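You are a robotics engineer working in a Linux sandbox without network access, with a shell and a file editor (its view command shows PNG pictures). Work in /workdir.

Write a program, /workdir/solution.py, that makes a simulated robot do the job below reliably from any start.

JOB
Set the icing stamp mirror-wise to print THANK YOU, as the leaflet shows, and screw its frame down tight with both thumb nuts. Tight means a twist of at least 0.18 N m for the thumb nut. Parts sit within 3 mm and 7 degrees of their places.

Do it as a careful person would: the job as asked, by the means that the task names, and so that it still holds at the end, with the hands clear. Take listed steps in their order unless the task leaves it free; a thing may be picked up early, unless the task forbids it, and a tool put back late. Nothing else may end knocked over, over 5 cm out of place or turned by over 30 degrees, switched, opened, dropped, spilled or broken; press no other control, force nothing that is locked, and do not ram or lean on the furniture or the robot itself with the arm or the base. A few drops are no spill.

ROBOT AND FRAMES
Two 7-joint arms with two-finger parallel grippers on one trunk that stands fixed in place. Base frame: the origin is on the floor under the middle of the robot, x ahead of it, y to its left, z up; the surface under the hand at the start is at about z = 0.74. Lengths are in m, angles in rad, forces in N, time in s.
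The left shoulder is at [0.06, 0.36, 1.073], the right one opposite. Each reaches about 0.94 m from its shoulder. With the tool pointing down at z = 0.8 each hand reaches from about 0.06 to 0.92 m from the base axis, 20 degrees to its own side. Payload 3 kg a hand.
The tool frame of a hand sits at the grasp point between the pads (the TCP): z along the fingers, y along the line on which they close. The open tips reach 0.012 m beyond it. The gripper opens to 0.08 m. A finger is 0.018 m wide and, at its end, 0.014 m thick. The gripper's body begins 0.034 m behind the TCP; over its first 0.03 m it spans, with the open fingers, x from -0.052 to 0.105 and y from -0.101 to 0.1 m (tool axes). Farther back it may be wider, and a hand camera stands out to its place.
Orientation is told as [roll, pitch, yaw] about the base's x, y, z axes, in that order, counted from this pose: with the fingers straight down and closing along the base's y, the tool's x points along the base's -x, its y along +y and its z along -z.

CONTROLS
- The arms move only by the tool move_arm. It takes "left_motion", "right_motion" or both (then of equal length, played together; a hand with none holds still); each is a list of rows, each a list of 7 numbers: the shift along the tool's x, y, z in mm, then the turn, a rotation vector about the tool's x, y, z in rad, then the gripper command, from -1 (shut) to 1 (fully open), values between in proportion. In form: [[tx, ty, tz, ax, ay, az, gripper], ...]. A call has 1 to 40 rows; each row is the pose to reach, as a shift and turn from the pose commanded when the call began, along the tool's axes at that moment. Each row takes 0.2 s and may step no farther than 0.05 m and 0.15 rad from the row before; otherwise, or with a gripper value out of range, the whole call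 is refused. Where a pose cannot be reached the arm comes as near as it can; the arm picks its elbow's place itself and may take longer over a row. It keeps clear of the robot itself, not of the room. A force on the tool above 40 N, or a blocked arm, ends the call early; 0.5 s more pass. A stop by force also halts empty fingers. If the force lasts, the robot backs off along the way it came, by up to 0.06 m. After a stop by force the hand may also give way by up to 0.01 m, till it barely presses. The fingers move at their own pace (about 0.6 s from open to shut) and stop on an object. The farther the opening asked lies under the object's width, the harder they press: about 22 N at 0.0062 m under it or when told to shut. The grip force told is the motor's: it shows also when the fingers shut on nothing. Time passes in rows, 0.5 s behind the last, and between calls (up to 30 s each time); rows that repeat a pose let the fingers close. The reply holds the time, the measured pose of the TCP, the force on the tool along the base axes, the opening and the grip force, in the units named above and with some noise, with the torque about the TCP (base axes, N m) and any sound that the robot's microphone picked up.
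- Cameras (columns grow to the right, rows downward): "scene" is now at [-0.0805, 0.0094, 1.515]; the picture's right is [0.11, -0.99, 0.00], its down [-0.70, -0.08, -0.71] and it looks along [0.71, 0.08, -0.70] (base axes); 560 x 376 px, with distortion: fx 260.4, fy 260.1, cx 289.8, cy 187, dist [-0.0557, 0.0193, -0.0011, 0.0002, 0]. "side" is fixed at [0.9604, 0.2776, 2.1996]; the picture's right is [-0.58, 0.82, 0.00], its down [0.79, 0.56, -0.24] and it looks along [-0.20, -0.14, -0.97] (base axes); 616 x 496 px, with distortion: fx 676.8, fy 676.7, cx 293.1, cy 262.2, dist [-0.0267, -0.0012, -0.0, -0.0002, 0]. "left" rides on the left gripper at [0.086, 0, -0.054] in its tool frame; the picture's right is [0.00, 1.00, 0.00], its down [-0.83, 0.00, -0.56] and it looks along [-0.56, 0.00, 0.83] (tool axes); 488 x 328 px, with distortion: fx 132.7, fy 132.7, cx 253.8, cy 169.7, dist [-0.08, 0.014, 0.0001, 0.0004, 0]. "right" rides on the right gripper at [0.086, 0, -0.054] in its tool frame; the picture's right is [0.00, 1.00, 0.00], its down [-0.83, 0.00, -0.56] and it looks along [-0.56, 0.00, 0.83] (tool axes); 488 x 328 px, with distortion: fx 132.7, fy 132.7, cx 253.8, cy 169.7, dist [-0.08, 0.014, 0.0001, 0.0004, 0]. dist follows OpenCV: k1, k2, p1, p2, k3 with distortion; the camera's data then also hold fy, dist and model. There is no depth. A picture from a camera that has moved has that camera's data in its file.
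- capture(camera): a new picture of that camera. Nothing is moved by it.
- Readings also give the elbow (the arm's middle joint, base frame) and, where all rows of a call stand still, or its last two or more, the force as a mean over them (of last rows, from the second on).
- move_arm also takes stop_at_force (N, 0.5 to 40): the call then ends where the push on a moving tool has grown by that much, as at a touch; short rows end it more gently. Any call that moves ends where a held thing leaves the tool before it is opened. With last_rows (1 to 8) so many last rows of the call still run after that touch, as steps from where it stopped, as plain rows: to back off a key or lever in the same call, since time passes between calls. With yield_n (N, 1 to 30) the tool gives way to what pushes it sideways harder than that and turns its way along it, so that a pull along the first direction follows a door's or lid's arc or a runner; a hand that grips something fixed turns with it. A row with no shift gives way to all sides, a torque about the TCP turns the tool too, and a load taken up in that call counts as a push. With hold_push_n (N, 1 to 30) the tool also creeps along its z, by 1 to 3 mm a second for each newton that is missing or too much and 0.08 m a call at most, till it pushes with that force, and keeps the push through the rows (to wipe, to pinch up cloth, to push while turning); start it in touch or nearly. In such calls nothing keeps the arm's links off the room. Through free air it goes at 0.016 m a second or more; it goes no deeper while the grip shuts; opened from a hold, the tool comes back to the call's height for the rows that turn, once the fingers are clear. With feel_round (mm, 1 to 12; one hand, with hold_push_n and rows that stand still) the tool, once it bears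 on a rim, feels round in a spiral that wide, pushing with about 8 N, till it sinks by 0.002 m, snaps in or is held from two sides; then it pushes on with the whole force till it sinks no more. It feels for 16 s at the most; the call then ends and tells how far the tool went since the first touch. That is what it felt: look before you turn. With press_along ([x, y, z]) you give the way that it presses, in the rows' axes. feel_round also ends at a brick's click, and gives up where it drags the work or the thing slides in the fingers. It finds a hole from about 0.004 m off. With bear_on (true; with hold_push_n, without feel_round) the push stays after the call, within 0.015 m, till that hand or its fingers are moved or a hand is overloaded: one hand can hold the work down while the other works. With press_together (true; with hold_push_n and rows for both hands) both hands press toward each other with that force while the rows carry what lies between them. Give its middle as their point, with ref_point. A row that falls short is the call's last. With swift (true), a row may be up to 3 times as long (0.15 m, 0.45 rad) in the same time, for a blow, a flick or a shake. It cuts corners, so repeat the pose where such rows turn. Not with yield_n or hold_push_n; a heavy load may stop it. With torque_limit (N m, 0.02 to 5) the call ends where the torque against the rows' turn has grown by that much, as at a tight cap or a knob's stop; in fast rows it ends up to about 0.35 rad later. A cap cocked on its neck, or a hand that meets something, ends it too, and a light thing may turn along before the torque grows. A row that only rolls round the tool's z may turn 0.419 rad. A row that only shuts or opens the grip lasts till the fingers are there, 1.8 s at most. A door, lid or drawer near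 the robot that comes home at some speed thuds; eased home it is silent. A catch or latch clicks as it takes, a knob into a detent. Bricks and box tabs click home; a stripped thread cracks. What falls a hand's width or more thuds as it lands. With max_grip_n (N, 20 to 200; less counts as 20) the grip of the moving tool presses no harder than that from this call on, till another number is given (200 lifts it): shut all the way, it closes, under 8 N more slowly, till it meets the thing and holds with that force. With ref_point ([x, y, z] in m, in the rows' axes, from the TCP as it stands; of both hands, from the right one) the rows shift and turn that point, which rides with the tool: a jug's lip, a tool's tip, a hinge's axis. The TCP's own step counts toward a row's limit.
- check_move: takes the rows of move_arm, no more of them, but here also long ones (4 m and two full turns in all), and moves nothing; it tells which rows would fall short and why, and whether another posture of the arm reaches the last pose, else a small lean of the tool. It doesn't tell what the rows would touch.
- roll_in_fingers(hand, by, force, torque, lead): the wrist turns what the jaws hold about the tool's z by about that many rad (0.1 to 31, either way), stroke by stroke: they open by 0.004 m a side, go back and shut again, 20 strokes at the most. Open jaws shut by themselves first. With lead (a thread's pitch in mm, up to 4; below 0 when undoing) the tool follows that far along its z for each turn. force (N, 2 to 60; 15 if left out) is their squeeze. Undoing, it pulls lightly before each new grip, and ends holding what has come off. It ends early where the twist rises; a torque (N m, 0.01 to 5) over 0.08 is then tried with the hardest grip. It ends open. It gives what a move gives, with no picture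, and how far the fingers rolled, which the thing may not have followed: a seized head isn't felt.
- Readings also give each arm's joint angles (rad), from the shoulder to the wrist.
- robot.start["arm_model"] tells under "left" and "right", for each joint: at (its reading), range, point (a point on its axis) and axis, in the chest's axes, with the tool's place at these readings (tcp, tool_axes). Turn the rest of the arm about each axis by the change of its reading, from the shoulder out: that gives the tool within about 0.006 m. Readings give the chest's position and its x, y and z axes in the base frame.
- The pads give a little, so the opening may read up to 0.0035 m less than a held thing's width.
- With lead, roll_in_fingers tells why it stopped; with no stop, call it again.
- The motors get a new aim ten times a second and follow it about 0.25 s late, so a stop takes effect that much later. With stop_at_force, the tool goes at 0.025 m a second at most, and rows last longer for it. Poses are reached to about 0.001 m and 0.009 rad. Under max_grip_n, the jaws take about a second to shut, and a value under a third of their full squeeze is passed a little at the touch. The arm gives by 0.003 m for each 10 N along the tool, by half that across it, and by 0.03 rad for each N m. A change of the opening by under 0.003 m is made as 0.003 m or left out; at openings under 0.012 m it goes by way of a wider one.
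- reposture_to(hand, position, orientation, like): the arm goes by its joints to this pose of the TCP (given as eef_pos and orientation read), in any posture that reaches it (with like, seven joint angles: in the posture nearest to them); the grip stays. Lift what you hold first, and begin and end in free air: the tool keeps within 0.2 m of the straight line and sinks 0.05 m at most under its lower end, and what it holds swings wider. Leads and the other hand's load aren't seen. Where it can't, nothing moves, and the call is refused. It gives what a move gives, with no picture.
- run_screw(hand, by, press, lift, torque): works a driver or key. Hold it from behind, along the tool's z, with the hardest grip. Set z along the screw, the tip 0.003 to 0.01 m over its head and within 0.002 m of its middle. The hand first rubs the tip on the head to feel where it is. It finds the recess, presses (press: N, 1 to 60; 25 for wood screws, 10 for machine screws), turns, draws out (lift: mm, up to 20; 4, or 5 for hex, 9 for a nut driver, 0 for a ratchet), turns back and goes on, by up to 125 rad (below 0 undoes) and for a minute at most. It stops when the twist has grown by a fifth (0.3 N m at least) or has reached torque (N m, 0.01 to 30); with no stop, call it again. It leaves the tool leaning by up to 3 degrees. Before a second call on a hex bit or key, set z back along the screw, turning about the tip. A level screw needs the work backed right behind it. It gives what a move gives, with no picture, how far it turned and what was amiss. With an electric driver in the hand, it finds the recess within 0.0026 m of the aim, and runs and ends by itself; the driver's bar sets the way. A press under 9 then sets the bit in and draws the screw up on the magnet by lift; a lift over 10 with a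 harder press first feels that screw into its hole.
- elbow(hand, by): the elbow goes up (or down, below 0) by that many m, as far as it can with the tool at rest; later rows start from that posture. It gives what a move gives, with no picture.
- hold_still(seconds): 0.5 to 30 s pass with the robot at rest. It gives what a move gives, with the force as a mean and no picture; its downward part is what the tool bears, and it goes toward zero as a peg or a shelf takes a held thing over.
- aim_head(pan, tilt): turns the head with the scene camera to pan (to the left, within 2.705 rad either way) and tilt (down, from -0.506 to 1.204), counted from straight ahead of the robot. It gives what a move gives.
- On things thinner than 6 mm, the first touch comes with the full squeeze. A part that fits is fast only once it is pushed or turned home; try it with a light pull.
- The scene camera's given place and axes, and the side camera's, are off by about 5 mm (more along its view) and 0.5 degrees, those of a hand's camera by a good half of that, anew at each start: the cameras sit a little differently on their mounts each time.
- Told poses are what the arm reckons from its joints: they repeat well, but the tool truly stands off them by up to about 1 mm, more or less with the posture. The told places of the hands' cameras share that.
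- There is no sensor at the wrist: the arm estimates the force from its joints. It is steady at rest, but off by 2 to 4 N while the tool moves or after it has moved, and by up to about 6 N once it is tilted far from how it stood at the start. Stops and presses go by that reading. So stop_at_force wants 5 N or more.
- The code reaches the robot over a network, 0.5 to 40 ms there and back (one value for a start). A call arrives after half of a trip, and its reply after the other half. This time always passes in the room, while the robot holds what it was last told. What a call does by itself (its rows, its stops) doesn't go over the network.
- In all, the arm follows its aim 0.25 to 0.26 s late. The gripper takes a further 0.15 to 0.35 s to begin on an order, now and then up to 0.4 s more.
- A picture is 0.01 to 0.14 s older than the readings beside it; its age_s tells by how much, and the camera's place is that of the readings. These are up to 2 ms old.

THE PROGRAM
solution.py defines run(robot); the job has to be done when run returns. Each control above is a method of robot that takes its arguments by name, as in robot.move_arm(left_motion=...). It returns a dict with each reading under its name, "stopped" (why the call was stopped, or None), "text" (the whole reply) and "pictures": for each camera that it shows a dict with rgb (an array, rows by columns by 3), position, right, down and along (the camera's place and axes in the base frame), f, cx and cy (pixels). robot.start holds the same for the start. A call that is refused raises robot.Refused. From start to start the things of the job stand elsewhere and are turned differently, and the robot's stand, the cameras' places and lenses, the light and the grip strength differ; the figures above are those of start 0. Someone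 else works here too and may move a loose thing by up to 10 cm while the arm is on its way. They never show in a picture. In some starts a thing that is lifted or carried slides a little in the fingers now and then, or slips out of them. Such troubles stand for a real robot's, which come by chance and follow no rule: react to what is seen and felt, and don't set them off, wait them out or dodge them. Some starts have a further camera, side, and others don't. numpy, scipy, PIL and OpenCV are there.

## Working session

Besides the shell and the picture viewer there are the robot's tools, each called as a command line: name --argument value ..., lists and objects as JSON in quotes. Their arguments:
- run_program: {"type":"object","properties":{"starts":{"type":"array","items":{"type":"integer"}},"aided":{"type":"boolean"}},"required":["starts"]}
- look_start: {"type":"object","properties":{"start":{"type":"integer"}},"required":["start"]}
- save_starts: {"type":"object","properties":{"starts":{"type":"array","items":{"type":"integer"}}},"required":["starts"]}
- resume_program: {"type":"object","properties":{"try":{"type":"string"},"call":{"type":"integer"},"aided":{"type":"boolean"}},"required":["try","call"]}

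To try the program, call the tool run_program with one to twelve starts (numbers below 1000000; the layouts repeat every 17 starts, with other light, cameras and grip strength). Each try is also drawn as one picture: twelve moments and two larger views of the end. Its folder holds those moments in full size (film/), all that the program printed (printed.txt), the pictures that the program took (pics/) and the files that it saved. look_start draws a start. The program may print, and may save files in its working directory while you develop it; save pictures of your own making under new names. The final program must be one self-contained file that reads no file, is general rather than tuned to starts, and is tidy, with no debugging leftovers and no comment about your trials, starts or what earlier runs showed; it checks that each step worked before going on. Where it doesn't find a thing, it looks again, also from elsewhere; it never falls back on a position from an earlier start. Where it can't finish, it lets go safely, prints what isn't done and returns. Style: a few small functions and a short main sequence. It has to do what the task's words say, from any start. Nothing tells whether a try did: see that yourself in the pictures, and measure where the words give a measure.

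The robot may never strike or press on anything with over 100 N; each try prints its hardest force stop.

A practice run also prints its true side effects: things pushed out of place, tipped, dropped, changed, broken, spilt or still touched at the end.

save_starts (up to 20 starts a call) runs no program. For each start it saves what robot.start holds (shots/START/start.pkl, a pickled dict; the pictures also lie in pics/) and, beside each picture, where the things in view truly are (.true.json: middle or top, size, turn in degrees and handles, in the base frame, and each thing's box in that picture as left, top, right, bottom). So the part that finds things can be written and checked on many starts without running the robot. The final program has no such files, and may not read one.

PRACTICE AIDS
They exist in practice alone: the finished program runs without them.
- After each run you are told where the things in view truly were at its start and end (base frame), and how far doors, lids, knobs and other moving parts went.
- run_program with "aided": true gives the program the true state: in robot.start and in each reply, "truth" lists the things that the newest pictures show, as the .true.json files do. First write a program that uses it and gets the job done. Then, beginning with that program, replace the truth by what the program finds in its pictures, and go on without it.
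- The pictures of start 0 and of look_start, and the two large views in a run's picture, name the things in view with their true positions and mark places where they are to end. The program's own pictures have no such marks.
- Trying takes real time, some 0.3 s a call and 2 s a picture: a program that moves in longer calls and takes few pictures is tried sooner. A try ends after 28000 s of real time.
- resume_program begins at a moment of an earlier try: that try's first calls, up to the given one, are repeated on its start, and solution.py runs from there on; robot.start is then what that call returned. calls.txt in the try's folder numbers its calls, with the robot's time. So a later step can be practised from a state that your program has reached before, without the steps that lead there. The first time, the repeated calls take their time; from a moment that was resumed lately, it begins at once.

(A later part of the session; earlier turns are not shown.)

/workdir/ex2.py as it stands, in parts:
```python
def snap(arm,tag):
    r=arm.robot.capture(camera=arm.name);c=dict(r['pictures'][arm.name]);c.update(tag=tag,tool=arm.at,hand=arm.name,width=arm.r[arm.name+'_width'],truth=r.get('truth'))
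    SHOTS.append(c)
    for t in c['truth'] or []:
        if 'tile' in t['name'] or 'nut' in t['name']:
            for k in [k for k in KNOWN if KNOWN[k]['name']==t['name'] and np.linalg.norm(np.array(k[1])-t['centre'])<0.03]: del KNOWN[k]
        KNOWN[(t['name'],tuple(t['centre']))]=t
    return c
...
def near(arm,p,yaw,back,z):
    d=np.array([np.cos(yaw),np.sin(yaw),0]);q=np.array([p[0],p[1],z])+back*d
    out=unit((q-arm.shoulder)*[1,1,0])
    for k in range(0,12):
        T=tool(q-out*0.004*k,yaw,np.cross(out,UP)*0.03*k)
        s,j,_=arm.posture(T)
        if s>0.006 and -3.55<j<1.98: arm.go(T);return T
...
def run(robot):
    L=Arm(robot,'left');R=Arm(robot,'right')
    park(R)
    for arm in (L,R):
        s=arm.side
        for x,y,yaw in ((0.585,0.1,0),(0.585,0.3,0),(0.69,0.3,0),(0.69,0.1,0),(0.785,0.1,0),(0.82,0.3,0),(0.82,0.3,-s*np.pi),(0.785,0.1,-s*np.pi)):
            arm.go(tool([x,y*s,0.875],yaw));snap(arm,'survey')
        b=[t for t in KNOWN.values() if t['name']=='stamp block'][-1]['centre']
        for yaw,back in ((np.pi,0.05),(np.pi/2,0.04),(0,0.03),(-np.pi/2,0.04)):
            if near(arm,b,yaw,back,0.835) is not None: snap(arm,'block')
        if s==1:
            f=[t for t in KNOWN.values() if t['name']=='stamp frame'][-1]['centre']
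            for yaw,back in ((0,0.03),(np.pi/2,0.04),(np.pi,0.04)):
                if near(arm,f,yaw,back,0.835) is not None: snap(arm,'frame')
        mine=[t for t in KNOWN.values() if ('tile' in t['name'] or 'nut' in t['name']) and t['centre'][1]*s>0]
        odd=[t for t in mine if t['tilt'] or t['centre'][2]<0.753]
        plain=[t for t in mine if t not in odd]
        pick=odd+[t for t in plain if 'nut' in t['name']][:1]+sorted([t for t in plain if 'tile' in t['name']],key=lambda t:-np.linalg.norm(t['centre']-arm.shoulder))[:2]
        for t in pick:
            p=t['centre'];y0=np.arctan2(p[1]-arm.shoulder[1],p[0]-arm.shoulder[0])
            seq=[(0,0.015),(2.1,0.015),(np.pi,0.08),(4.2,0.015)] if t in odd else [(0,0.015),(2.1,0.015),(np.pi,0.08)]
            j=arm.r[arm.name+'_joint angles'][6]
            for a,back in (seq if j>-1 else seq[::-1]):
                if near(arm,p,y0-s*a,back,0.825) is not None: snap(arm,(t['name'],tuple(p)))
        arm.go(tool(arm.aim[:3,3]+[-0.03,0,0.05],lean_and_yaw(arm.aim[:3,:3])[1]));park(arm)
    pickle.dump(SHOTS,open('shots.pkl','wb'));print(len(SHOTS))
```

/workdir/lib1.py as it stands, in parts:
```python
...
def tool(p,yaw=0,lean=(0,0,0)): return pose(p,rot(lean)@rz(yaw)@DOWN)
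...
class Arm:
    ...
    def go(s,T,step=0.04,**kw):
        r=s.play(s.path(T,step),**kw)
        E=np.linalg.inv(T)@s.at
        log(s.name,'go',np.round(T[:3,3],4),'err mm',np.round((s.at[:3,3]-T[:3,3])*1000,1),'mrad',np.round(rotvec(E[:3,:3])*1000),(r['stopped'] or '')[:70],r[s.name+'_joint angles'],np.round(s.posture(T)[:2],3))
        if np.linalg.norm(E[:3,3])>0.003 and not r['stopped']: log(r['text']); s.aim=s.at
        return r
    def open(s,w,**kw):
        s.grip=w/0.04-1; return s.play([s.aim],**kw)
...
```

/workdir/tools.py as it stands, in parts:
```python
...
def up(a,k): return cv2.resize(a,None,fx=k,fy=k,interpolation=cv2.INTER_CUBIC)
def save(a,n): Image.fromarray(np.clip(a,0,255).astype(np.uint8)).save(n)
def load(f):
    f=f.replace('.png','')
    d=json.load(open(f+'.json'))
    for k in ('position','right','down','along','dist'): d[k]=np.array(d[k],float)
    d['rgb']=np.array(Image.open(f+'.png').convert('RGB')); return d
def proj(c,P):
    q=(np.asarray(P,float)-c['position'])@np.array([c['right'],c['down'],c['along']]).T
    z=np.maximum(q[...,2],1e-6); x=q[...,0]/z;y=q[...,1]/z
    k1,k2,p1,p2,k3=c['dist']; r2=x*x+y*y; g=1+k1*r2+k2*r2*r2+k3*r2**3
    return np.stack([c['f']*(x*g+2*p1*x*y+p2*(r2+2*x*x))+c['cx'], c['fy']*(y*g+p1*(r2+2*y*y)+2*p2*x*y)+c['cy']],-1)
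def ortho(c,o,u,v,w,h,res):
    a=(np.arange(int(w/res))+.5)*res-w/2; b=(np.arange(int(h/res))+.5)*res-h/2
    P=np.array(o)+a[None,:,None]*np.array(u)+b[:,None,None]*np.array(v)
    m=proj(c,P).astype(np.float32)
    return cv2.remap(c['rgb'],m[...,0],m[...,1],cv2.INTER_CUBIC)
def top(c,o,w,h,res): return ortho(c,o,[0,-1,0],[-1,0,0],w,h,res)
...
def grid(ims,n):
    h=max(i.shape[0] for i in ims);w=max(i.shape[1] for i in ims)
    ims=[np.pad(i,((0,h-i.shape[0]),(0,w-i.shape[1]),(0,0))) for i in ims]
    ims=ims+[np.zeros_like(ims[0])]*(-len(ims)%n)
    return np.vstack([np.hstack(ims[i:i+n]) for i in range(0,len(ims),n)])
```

run_program --starts '[9]' --aided true

```text
start 9: the program ran to its end; ended at 163 s after 117 calls; force stops 0; side effects: none; picture: runs/012_start9/film.png
truly, at the start (base frame, m): stamp block middle [0.75, 0.095, 0.771], turned -90.0 degrees; letter t tile middle [0.839, 0.175, 0.764], turned -172.0 degrees; letter h tile middle [0.831, 0.071, 0.764], turned -138.0 degrees; letter a tile middle [0.796, -0.146, 0.764], turned -114.0 degrees; letter n tile middle [0.883, 0.345, 0.751], turned -111.0 degrees; letter k tile middle [0.707, 0.325, 0.764], turned -154.0 degrees; heart tile middle [0.758, -0.057, 0.764], turned 49.0 degrees; letter y tile middle [0.894, -0.129, 0.752], turned 174.0 degrees; letter o tile middle [0.574, 0.305, 0.764], turned -179.0 degrees; letter u tile middle [0.769, -0.227, 0.752], turned 170.0 degrees; heart tile middle [0.672, 0.255, 0.764], turned 64.0 degrees; stamp frame middle [0.595, 0.096, 0.771], turned -90.0 degrees; thumb nut middle [0.75, 0.25, 0.757], turned 3.0 degrees; thumb nut middle [0.832, -0.01, 0.757], turned 170.0 degrees; frame rest middle [0.595, 0.096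, 0.758], turned -90.0 degrees; blue prep board middle [0.69, 0.096, 0.746], turned -90.0 degrees
truly, at the end (base frame, m): stamp block middle [0.75, 0.095, 0.771], turned -90.0 degrees; letter t tile middle [0.839, 0.175, 0.764], turned -172.0 degrees; letter h tile middle [0.831, 0.071, 0.764], turned -138.0 degrees; letter a tile middle [0.796, -0.146, 0.764], turned -114.0 degrees; letter n tile middle [0.883, 0.345, 0.751], turned -111.0 degrees; letter k tile middle [0.707, 0.325, 0.764], turned -154.0 degrees; heart tile middle [0.758, -0.057, 0.764], turned 49.0 degrees; letter y tile middle [0.894, -0.129, 0.752], turned 174.0 degrees; letter o tile middle [0.574, 0.305, 0.764], turned -179.0 degrees; letter u tile middle [0.769, -0.227, 0.752], turned 170.0 degrees; heart tile middle [0.672, 0.255, 0.764], turned 64.0 degrees; stamp frame middle [0.595, 0.096, 0.771], turned -90.0 degrees; thumb nut middle [0.75, 0.25, 0.757], turned 3.0 degrees; thumb nut middle [0.832, -0.01, 0.757], turned 170.0 degrees; door lever middle [0.389, 0.722, 1.021], turned to -0.0 degrees (shut 0.0, open 40.0); frame rest middle [0.595, 0.096, 0.758], turned -90.0 degrees
truly, parts that move: door lever turns from 0 (shut) to 40 (open) degrees: -0 at the start, -0 to -0 on the way, -0 at the end
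53
```

```bash
cd /workdir && ls runs | tail -3 && cat > show.py <<'EOF'
from tools import *
import sys
S=pickle.load(open(sys.argv[1]+'/shots.pkl','rb'))
save(grid([c['rgb'][:215] for c in S if c['tag']=='survey'],4),'v/a.png')
out=[]
for c in S:
    if isinstance(c['tag'],tuple):
        u=np.int32(proj(c,c['tag'][1]))
        im=np.pad(c['rgb'],((60,60),(60,60),(0,0)))[u[1]+20:u[1]+100,u[0]+20:u[0]+100]
        out.append(up(im,3))
save(grid(out,8),'v/b.png')
EOF
python3 show.py runs/012_start9
```

```text
010_start0
011_start0
012_start9
```

View /workdir/v/a.png

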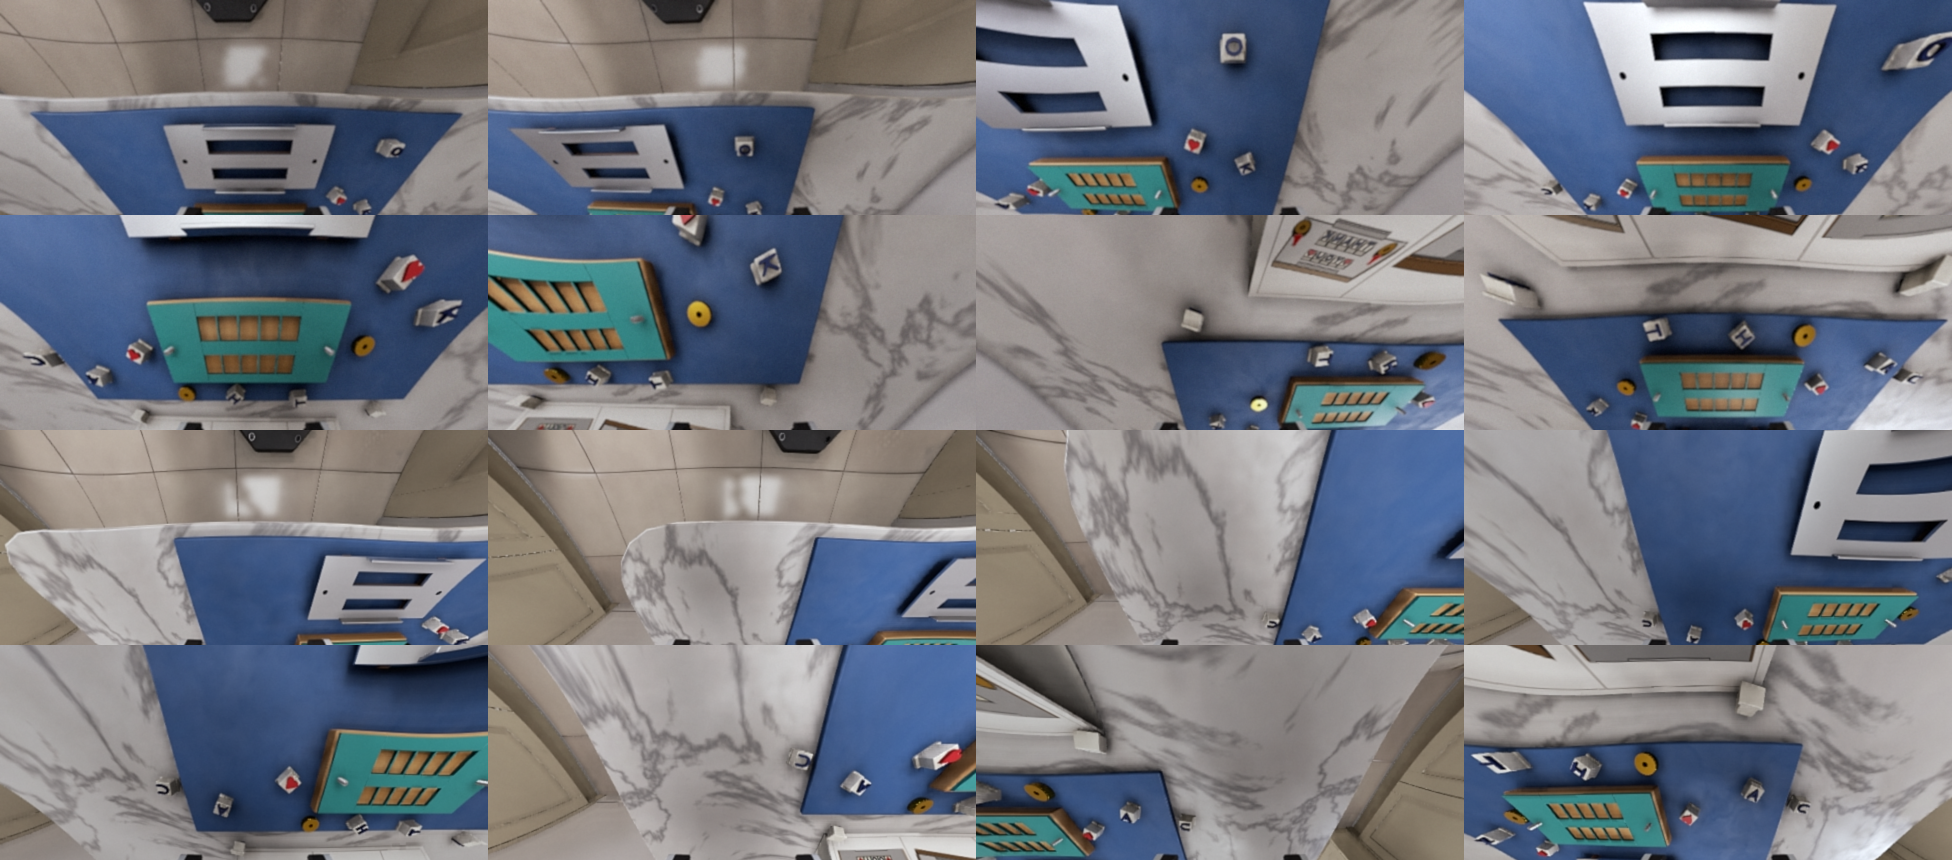

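View /workdir/v/b.png

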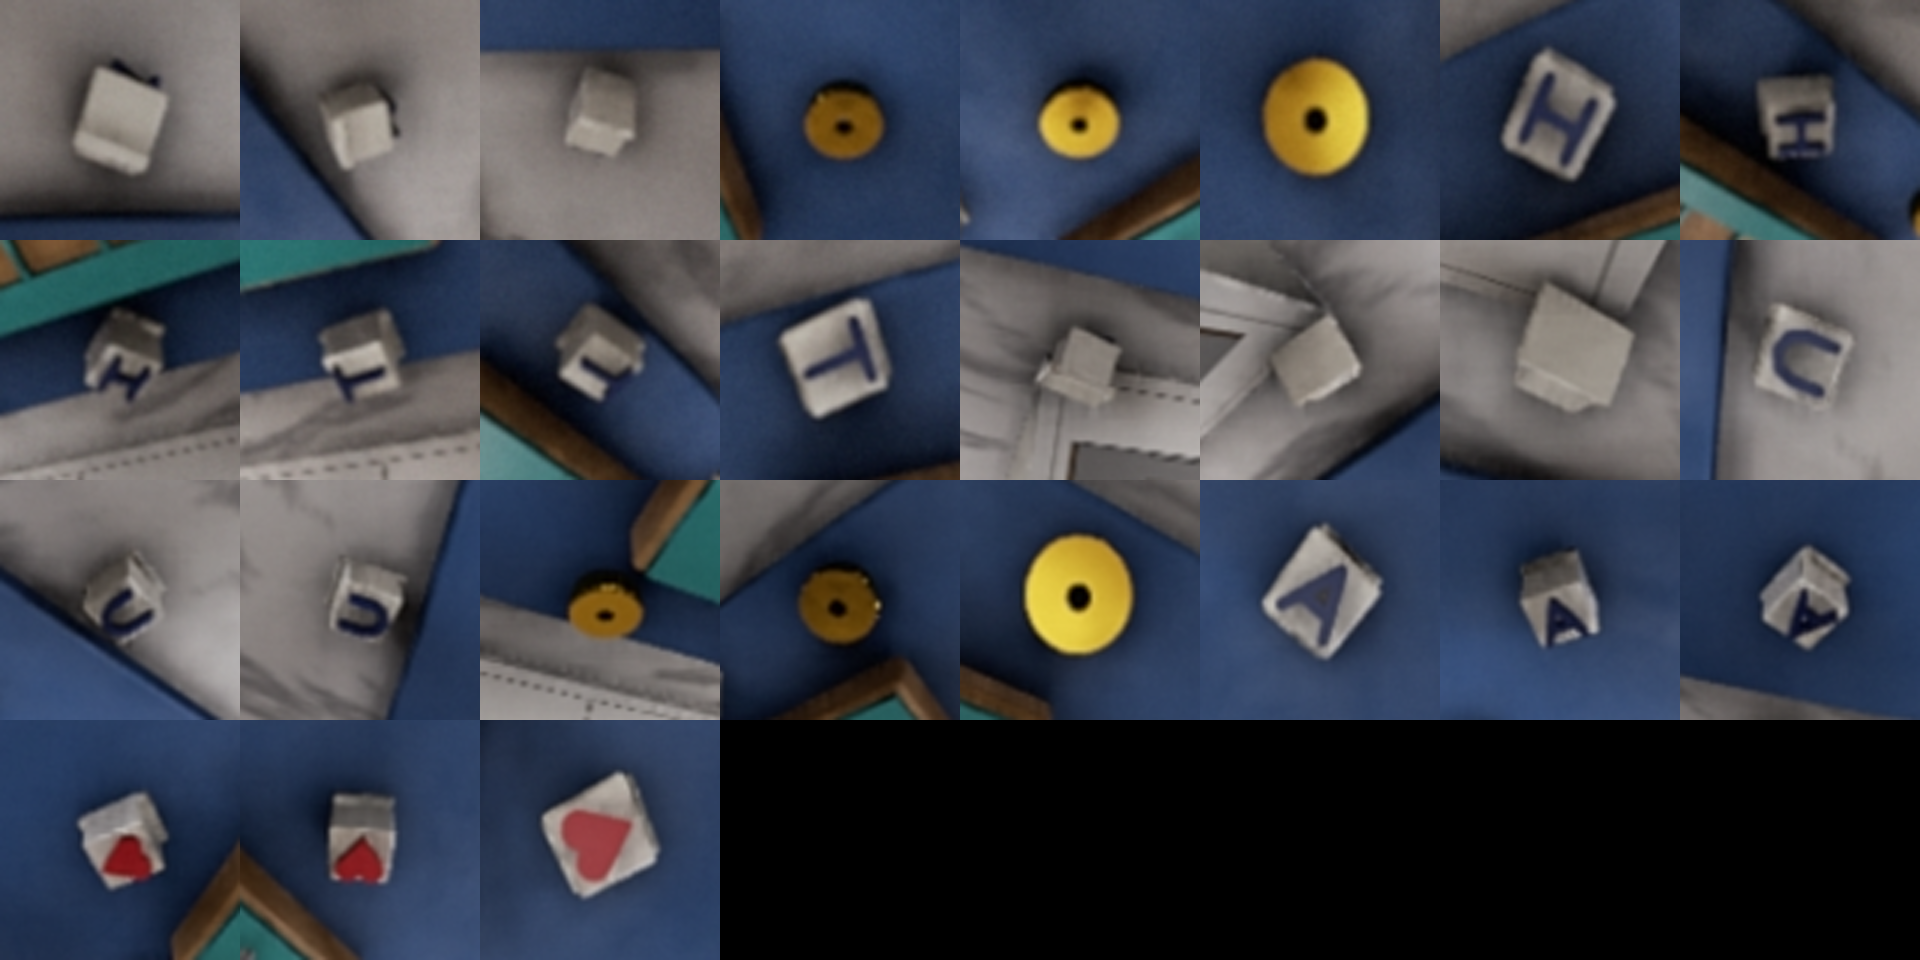

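```bash
cd /workdir && cat > t1.py <<'EOF'
from tools import *
S=pickle.load(open('runs/012_start9/shots.pkl','rb'))
V=[c for c in S if c['tag']=='survey']
out=[top(V[i],[0.93,0.05,0.741],0.7,0.3,0.001) for i in (6,7,14,15)]
save(grid(out,2),'v/a.png')
st=pickle.load(open('shots/9/start.pkl','rb'))
print(st['pictures'].keys())
save(grid([up(st['pictures'][k]['rgb'],1.5) for k in ('scene','left')],2),'v/b.png')
EOF
python3 t1.py
```

```text
dict_keys(['scene', 'right', 'left', 'side'])
```

View /workdir/v/a.png

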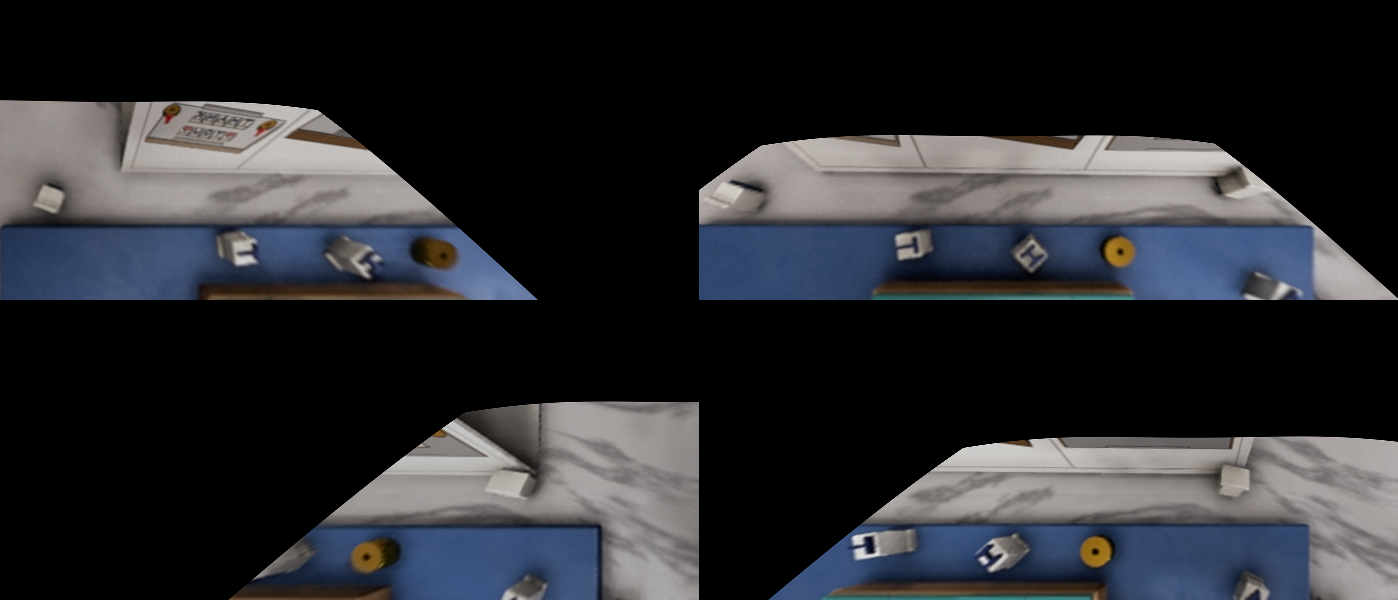

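View /workdir/v/b.png

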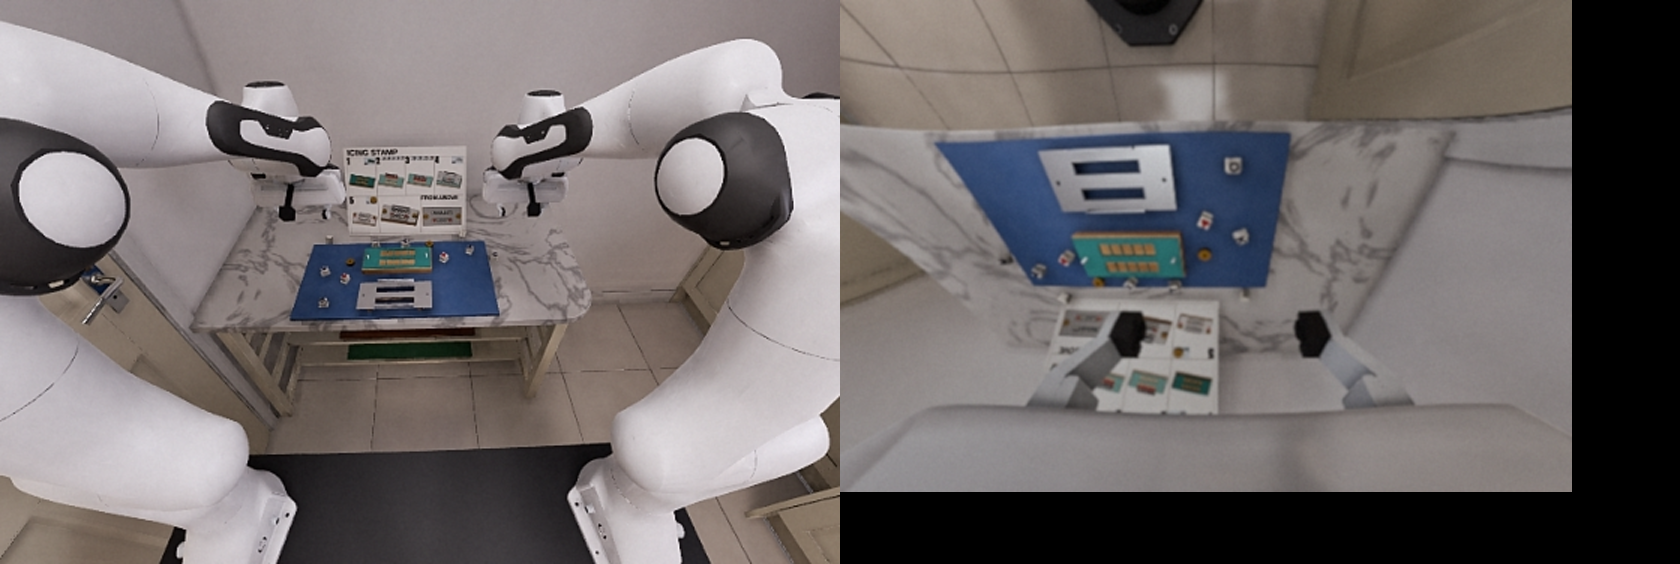

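```bash
cd /workdir && cat > t1.py <<'EOF'
from tools import *
from scipy.optimize import least_squares
st=pickle.load(open('shots/9/start.pkl','rb'))
c=st['pictures']['scene'];c={k:(np.array(v) if isinstance(v,list) else v) for k,v in c.items()}
uv=np.array([[344,147],[466,145],[467,235],[348,236]])/1.5
def P(x): 
    x0,y0,y1,a,L=x;return np.array([[x0+L*np.cos(a),y0,0.742+L*np.sin(a)],[x0+L*np.cos(a),y1,0.742+L*np.sin(a)],[x0,y1,0.742],[x0,y0,0.742]])
r=least_squares(lambda x:(proj(c,P(x))-uv).ravel(),[0.908,0.277,-0.14,0.9,0.3]);print(r.x,np.degrees(r.x[3]),r.fun.round(1))
out=[]
for s in range(17):
    st=pickle.load(open(f'shots/{s}/start.pkl','rb'))
    b=[t for f in glob.glob(f'shots/{s}/pics/*.true.json') for t in json.load(open(f))['things'] if 'board' in t['name']][0]
    a=np.radians(b['yaw']);u=np.array([np.cos(a),np.sin(a),0]);v=np.array([np.sin(a),-np.cos(a),0])
    c=load(f'shots/{s}/pics/000_left.png')
    im=ortho(c,np.r_[b['centre'][:2],0.741]-v*0.2,u,v,0.9,0.3,0.002).copy()
    cv2.line(im,(0,66),(450,66),(255,0,0));out.append(im)
save(grid(out,4),'v/a.png')
EOF
python3 t1.py
```

```text
[ 0.91182675  0.28691272 -0.1450218   0.90807314  0.31552211] 52.02875861776611 [ 0.1 -0.1  0.1  0.1 -0.2 -0.3 -0.1  0.4]
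```

View /workdir/v/a.png

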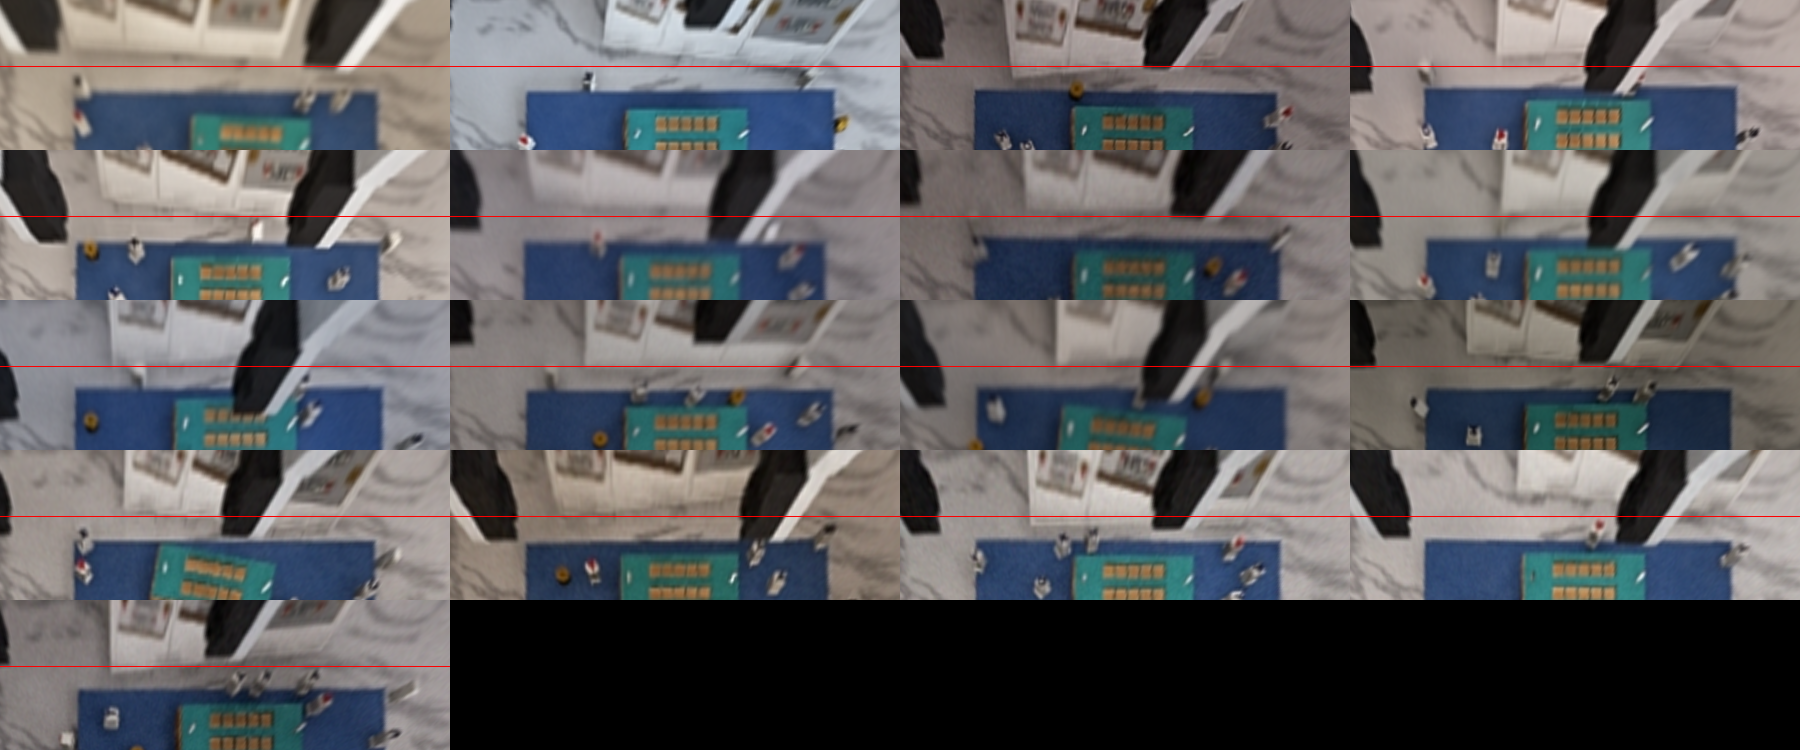

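```bash
cd /workdir && python3 - <<'EOF'
s=open('/workdir/ex2.py').read()
s=s.replace("""        for x,y,yaw in ((0.585,0.1,0),(0.585,0.3,0),(0.69,0.3,0),(0.69,0.1,0),(0.785,0.1,0),(0.82,0.3,0),(0.82,0.3,-s*np.pi),(0.785,0.1,-s*np.pi)):
            arm.go(tool([x,y*s,0.875],yaw));snap(arm,'survey')
""","""        B=[t for t in robot.start['truth'] if 'board' in t['name']][0]['centre']
        for x,y,yaw in ((-0.15,0.1,0),(-0.15,0.3,0),(-0.03,0.3,0),(-0.03,0.1,0),(0.07,0.1,np.pi),(0.07,0.3,np.pi),(0.18,0.3,np.pi),(0.18,0.1,np.pi)):
            near(arm,[B[0]+x,B[1]+y*s],yaw,0.086,0.875);snap(arm,'survey')
""")
open('/workdir/ex2.py','w').write(s)
EOF
cat lib1.py ex2.py > solution.py
```

```text
(no output)
```

run_program --starts '[0,1,2,3,4,5]' --aided true

```text
start 0: the program ran to its end; ended at 152 s after 110 calls; force stops 0; side effects: none; picture: runs/013_start0/film.png
truly, at the start (base frame, m): stamp block middle [0.751, 0.077, 0.771], turned 90.0 degrees; letter t tile middle [0.625, 0.406, 0.764], turned 47.0 degrees; letter h tile middle [0.524, 0.017, 0.75], turned 38.0 degrees; letter a tile middle [0.852, -0.027, 0.764], turned 162.0 degrees; letter n tile middle [0.852, 0.404, 0.764], turned -169.0 degrees; letter k tile middle [0.69, 0.387, 0.764], turned 93.0 degrees; heart tile middle [0.63, -0.111, 0.764], turned 24.0 degrees; letter y tile middle [0.856, -0.093, 0.764], turned -84.0 degrees; letter o tile middle [0.731, 0.274, 0.764], turned 31.0 degrees; letter u tile middle [0.751, -0.197, 0.758], turned -32.0 degrees; heart tile middle [0.784, 0.4, 0.764], turned -60.0 degrees; stamp frame middle [0.614, 0.107, 0.771], turned -87.0 degrees; thumb nut middle [0.579, 0.34, 0.757], turned 149.0 degrees; thumb nut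 middle [0.577, -0.07, 0.757], turned -97.0 degrees; frame rest middle [0.614, 0.107, 0.758], turned -87.0 degrees; blue prep board middle [0.709, 0.113, 0.746], turned -87.0 degrees
truly, at the end (base frame, m): stamp block middle [0.751, 0.077, 0.771], turned 90.0 degrees; letter t tile middle [0.625, 0.406, 0.764], turned 47.0 degrees; letter h tile middle [0.524, 0.017, 0.75], turned 38.0 degrees; letter a tile middle [0.852, -0.027, 0.764], turned 162.0 degrees; letter n tile middle [0.852, 0.404, 0.764], turned -169.0 degrees; letter k tile middle [0.69, 0.387, 0.764], turned 93.0 degrees; heart tile middle [0.63, -0.111, 0.764], turned 24.0 degrees; letter y tile middle [0.856, -0.093, 0.764], turned -84.0 degrees; letter o tile middle [0.731, 0.274, 0.764], turned 31.0 degrees; letter u tile middle [0.678, -0.234, 0.75], turned 91.0 degrees; heart tile middle [0.784, 0.4, 0.764], turned -60.0 degrees; stamp frame middle [0.614, 0.107, 0.771], turned -87.0 degrees; thumb nut middle [0.579, 0.34, 0.757], turned 149.0 degrees; thumb nut middle [0.577, -0.07, 0.757], turned -97.0 degrees; door lever middle [0.389, 0.722, 1.021], turned to -0.0 degrees (shut 0.0, open 40.0); frame rest middle [0.614, 0.107, 0.758], turned -87.0 degrees
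truly, parts that move: door lever turns from 0 (shut) to 40 (open) degrees: -0 at the start, -0 to -0 on the way, -0 at the end
50

start 1: the program ran to its end; ended at 155 s after 115 calls; force stops 0; side effects: none; picture: runs/013_start1/film.png
truly, at the start (base frame, m): stamp block middle [0.765, -0.055, 0.771], turned -90.0 degrees; letter t tile middle [0.548, 0.191, 0.764], turned -130.0 degrees; letter h tile middle [0.632, -0.27, 0.764], turned 163.0 degrees; letter a tile middle [0.892, -0.301, 0.751], turned -61.0 degrees; letter n tile middle [0.887, 0.124, 0.752], turned -19.0 degrees; letter k tile middle [0.719, 0.098, 0.764], turned 161.0 degrees; heart tile middle [0.527, -0.27, 0.752], turned 8.0 degrees; letter y tile middle [0.565, -0.191, 0.764], turned 3.0 degrees; letter o tile middle [0.635, 0.238, 0.764], turned 38.0 degrees; letter u tile middle [0.731, -0.332, 0.764], turned -162.0 degrees; heart tile middle [0.76, 0.242, 0.764], turned 60.0 degrees; stamp frame middle [0.61, -0.055, 0.771], turned -90.0 degrees; thumb nut middle [0.615, 0.179, 0.757], turned -169.0 degrees; thumb nut middle [0.8, -0.361, 0.754], turned -9.0 degrees; frame rest middle [0.61, -0.055, 0.758], turned -90.0 degrees; blue prep board middle [0.705, -0.055, 0.746], turned -90.0 degrees
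truly, at the end (base frame, m): stamp block middle [0.765, -0.055, 0.771], turned -90.0 degrees; letter t tile middle [0.548, 0.191, 0.764], turned -130.0 degrees; letter h tile middle [0.632, -0.27, 0.764], turned 163.0 degrees; letter a tile middle [0.892, -0.301, 0.751], turned -61.0 degrees; letter n tile middle [0.887, 0.124, 0.752], turned -19.0 degrees; letter k tile middle [0.719, 0.098, 0.764], turned 161.0 degrees; heart tile middle [0.527, -0.27, 0.752], turned 8.0 degrees; letter y tile middle [0.565, -0.191, 0.764], turned 3.0 degrees; letter o tile middle [0.635, 0.238, 0.764], turned 38.0 degrees; letter u tile middle [0.731, -0.332, 0.764], turned -162.0 degrees; heart tile middle [0.76, 0.242, 0.764], turned 60.0 degrees; stamp frame middle [0.61, -0.055, 0.771], turned -90.0 degrees; thumb nut middle [0.615, 0.179, 0.757], turned -169.0 degrees; thumb nut middle [0.8, -0.361, 0.754], turned -9.0 degrees; door lever middle [0.389, 0.572, 1.021], turned to -0.0 degrees (shut 0.0, open 40.0); door middle [0.1, 0.572, 0.999], turned to -0.0 degrees (shut 0.0, open 100.0)
truly, parts that move: door lever turns from 0 (shut) to 40 (open) degrees: -0 at the start, -0 to -0 on the way, -0 at the end; door turns from 0 (shut) to 100 (open) degrees: -0 at the start, -0 to -0 on the way, -0 at the end
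52

start 2: the program ran to its end; ended at 140 s after 103 calls; force stops 0; side effects: none; picture: runs/013_start2/film.png
truly, at the start (base frame, m): stamp block middle [0.76, 0.111, 0.771], turned -88.0 degrees; letter t tile middle [0.693, 0.404, 0.764], turned 10.0 degrees; letter h tile middle [0.681, -0.072, 0.764], turned -45.0 degrees; letter a tile middle [0.529, -0.082, 0.758], turned -118.0 degrees; letter n tile middle [0.652, 0.312, 0.764], turned -122.0 degrees; letter k tile middle [0.749, 0.352, 0.764], turned -52.0 degrees; heart tile middle [0.812, -0.172, 0.764], turned -175.0 degrees; letter y tile middle [0.619, -0.071, 0.764], turned -84.0 degrees; letter o tile middle [0.731, 0.304, 0.764], turned 116.0 degrees; letter u tile middle [0.747, -0.174, 0.764], turned -120.0 degrees; heart tile middle [0.616, 0.392, 0.764], turned -106.0 degrees; stamp frame middle [0.605, 0.107, 0.771], turned -88.0 degrees; thumb nut middle [0.852, 0.215, 0.757], turned 14.0 degrees; thumb nut middle [0.648, -0.184, 0.757], turned 144.0 degrees; frame rest middle [0.605, 0.107, 0.758], turned -88.0 degrees; blue prep board middle [0.7, 0.109, 0.746], turned -88.0 degrees
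truly, at the end (base frame, m): stamp block middle [0.76, 0.111, 0.771], turned -88.0 degrees; letter t tile middle [0.693, 0.404, 0.764], turned 10.0 degrees; letter h tile middle [0.681, -0.072, 0.764], turned -45.0 degrees; letter a tile middle [0.529, -0.082, 0.758], turned -118.0 degrees; letter n tile middle [0.652, 0.312, 0.764], turned -122.0 degrees; letter k tile middle [0.749, 0.352, 0.764], turned -52.0 degrees; heart tile middle [0.812, -0.172, 0.764], turned -175.0 degrees; letter y tile middle [0.619, -0.071, 0.764], turned -84.0 degrees; letter o tile middle [0.731, 0.304, 0.764], turned 116.0 degrees; letter u tile middle [0.747, -0.174, 0.764], turned -120.0 degrees; heart tile middle [0.616, 0.392, 0.764], turned -106.0 degrees; stamp frame middle [0.605, 0.107, 0.771], turned -88.0 degrees; thumb nut middle [0.852, 0.215, 0.757], turned 14.0 degrees; thumb nut middle [0.648, -0.184, 0.757], turned 144.0 degrees; door lever middle [0.389, 0.722, 1.021], turned to -0.0 degrees (shut 0.0, open 40.0); frame rest middle [0.605, 0.107, 0.758], turned -88.0 degrees
truly, parts that move: door lever turns from 0 (shut) to 40 (open) degrees: -0 at the start, -0 to -0 on the way, -0 at the end
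47

start 3: the program ran to its end; ended at 150 s after 108 calls; force stops 0; side effects: none; picture: runs/013_start3/film.png
truly, at the start (base frame, m): stamp block middle [0.765, 0.045, 0.771], turned -90.0 degrees; letter t tile middle [0.901, 0.339, 0.75], turned -36.0 degrees; letter h tile middle [0.715, -0.127, 0.764], turned 67.0 degrees; letter a tile middle [0.541, -0.12, 0.764], turned 141.0 degrees; letter n tile middle [0.696, 0.193, 0.764], turned -142.0 degrees; letter k tile middle [0.685, 0.335, 0.764], turned -77.0 degrees; heart tile middle [0.861, -0.045, 0.764], turned 89.0 degrees; letter y tile middle [0.654, -0.194, 0.764], turned 26.0 degrees; letter o tile middle [0.763, 0.334, 0.764], turned 116.0 degrees; letter u tile middle [0.77, -0.269, 0.752], turned -89.0 degrees; heart tile middle [0.754, 0.199, 0.764], turned -9.0 degrees; stamp frame middle [0.61, 0.045, 0.771], turned -90.0 degrees; thumb nut middle [0.628, 0.286, 0.757], turned -73.0 degrees; thumb nut middle [0.575, -0.209, 0.757], turned 57.0 degrees; frame rest middle [0.61, 0.045, 0.758], turned -90.0 degrees; blue prep board middle [0.705, 0.045, 0.746], turned -90.0 degrees
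truly, at the end (base frame, m): stamp block middle [0.765, 0.045, 0.771], turned -90.0 degrees; letter t tile middle [0.901, 0.339, 0.75], turned -36.0 degrees; letter h tile middle [0.715, -0.127, 0.764], turned 67.0 degrees; letter a tile middle [0.541, -0.12, 0.764], turned 141.0 degrees; letter n tile middle [0.696, 0.193, 0.764], turned -142.0 degrees; letter k tile middle [0.685, 0.335, 0.764], turned -77.0 degrees; heart tile middle [0.861, -0.045, 0.764], turned 89.0 degrees; letter y tile middle [0.654, -0.194, 0.764], turned 26.0 degrees; letter o tile middle [0.763, 0.334, 0.764], turned 116.0 degrees; letter u tile middle [0.77, -0.269, 0.752], turned -89.0 degrees; heart tile middle [0.754, 0.199, 0.764], turned -9.0 degrees; stamp frame middle [0.61, 0.045, 0.771], turned -90.0 degrees; thumb nut middle [0.628, 0.286, 0.757], turned -73.0 degrees; thumb nut middle [0.575, -0.209, 0.757], turned 57.0 degrees; door lever middle [0.389, 0.672, 1.021], turned to -0.0 degrees (shut 0.0, open 40.0)
truly, parts that move: door lever turns from 0 (shut) to 40 (open) degrees: -0 at the start, -0 to -0 on the way, -0 at the end
49

start 4: the program ran to its end; ended at 154 s after 118 calls; force stops 0; side effects: none; picture: runs/013_start4/film.png
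truly, at the start (base frame, m): stamp block middle [0.763, -0.003, 0.771], turned -89.0 degrees; letter t tile middle [0.643, 0.292, 0.764], turned -136.0 degrees; letter h tile middle [0.641, -0.246, 0.764], turned -46.0 degrees; letter a tile middle [0.874, -0.323, 0.75], turned 130.0 degrees; letter n tile middle [0.744, 0.212, 0.764], turned -136.0 degrees; letter k tile middle [0.837, 0.178, 0.764], turned 46.0 degrees; heart tile middle [0.672, -0.316, 0.758], turned -31.0 degrees; letter y tile middle [0.788, -0.213, 0.764], turned 5.0 degrees; letter o tile middle [0.554, 0.308, 0.757], turned -179.0 degrees; letter u tile middle [0.695, -0.244, 0.764], turned 71.0 degrees; heart tile middle [0.886, -0.052, 0.756], turned -66.0 degrees; stamp frame middle [0.608, -0.005, 0.771], turned -89.0 degrees; thumb nut middle [0.838, 0.265, 0.757], turned -64.0 degrees; thumb nut middle [0.605, -0.302, 0.757], turned -11.0 degrees; frame rest middle [0.608, -0.005, 0.758], turned -89.0 degrees; blue prep board middle [0.703, -0.004, 0.746], turned -89.0 degrees
truly, at the end (base frame, m): stamp block middle [0.763, -0.003, 0.771], turned -89.0 degrees; letter t tile middle [0.643, 0.292, 0.764], turned -136.0 degrees; letter h tile middle [0.641, -0.246, 0.764], turned -46.0 degrees; letter a tile middle [0.874, -0.323, 0.75], turned 130.0 degrees; letter n tile middle [0.744, 0.212, 0.764], turned -136.0 degrees; letter k tile middle [0.837, 0.178, 0.764], turned 46.0 degrees; heart tile middle [0.672, -0.316, 0.758], turned -31.0 degrees; letter y tile middle [0.788, -0.213, 0.764], turned 5.0 degrees; letter o tile middle [0.554, 0.308, 0.757], turned -179.0 degrees; letter u tile middle [0.695, -0.244, 0.764], turned 71.0 degrees; heart tile middle [0.886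, -0.052, 0.756], turned -66.0 degrees; stamp frame middle [0.608, -0.005, 0.771], turned -89.0 degrees; thumb nut middle [0.838, 0.265, 0.757], turned -64.0 degrees; thumb nut middle [0.605, -0.302, 0.757], turned -11.0 degrees; door lever middle [0.389, 0.622, 1.021], turned to -0.0 degrees (shut 0.0, open 40.0); door middle [0.1, 0.622, 0.999], turned to 0.0 degrees (shut 0.0, open 100.0)
truly, parts that move: door lever turns from 0 (shut) to 40 (open) degrees: -0 at the start, -0 to -0 on the way, -0 at the end; door turns from 0 (shut) to 100 (open) degrees: 0 at the start, 0 to 0 on the way, 0 at the end
54

start 5: the program ran to its end; ended at 144 s after 106 calls; force stops 0; side effects: none; picture: runs/013_start5/film.png
truly, at the start (base frame, m): stamp block middle [0.763, 0.015, 0.771], turned -88.0 degrees; letter t tile middle [0.668, 0.148, 0.764], turned -2.0 degrees; letter h tile middle [0.889, -0.161, 0.757], turned -76.0 degrees; letter a tile middle [0.675, -0.194, 0.764], turned 156.0 degrees; letter n tile middle [0.69, 0.304, 0.764], turned 103.0 degrees; letter k tile middle [0.605, 0.337, 0.75], turned 120.0 degrees; heart tile middle [0.832, -0.202, 0.764], turned -175.0 degrees; letter y tile middle [0.607, -0.209, 0.764], turned -144.0 degrees; letter o tile middle [0.623, 0.147, 0.764], turned 170.0 degrees; letter u tile middle [0.764, -0.223, 0.764], turned 19.0 degrees; heart tile middle [0.842, 0.171, 0.764], turned -25.0 degrees; stamp frame middle [0.608, 0.01, 0.771], turned -88.0 degrees; thumb nut middle [0.602, 0.227, 0.757], turned 17.0 degrees; thumb nut middle [0.528, -0.124, 0.745], turned -111.0 degrees; frame rest middle [0.608, 0.01, 0.758], turned -88.0 degrees; blue prep board middle [0.703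, 0.013, 0.746], turned -88.0 degrees
truly, at the end (base frame, m): stamp block middle [0.763, 0.015, 0.771], turned -88.0 degrees; letter t tile middle [0.668, 0.148, 0.764], turned -2.0 degrees; letter h tile middle [0.889, -0.161, 0.757], turned -76.0 degrees; letter a tile middle [0.675, -0.194, 0.764], turned 156.0 degrees; letter n tile middle [0.69, 0.304, 0.764], turned 103.0 degrees; letter k tile middle [0.605, 0.337, 0.75], turned 120.0 degrees; heart tile middle [0.832, -0.202, 0.764], turned -175.0 degrees; letter y tile middle [0.607, -0.209, 0.764], turned -144.0 degrees; letter o tile middle [0.623, 0.147, 0.764], turned 170.0 degrees; letter u tile middle [0.764, -0.223, 0.764], turned 19.0 degrees; heart tile middle [0.842, 0.171, 0.764], turned -25.0 degrees; stamp frame middle [0.608, 0.01, 0.771], turned -88.0 degrees; thumb nut middle [0.602, 0.227, 0.757], turned 17.0 degrees; thumb nut middle [0.528, -0.124, 0.745], turned -111.0 degrees; door lever middle [0.389, 0.672, 1.021], turned to -0.0 degrees (shut 0.0, open 40.0)
truly, parts that move: door lever turns from 0 (shut) to 40 (open) degrees: -0 at the start, -0 to -0 on the way, -0 at the end
48
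```

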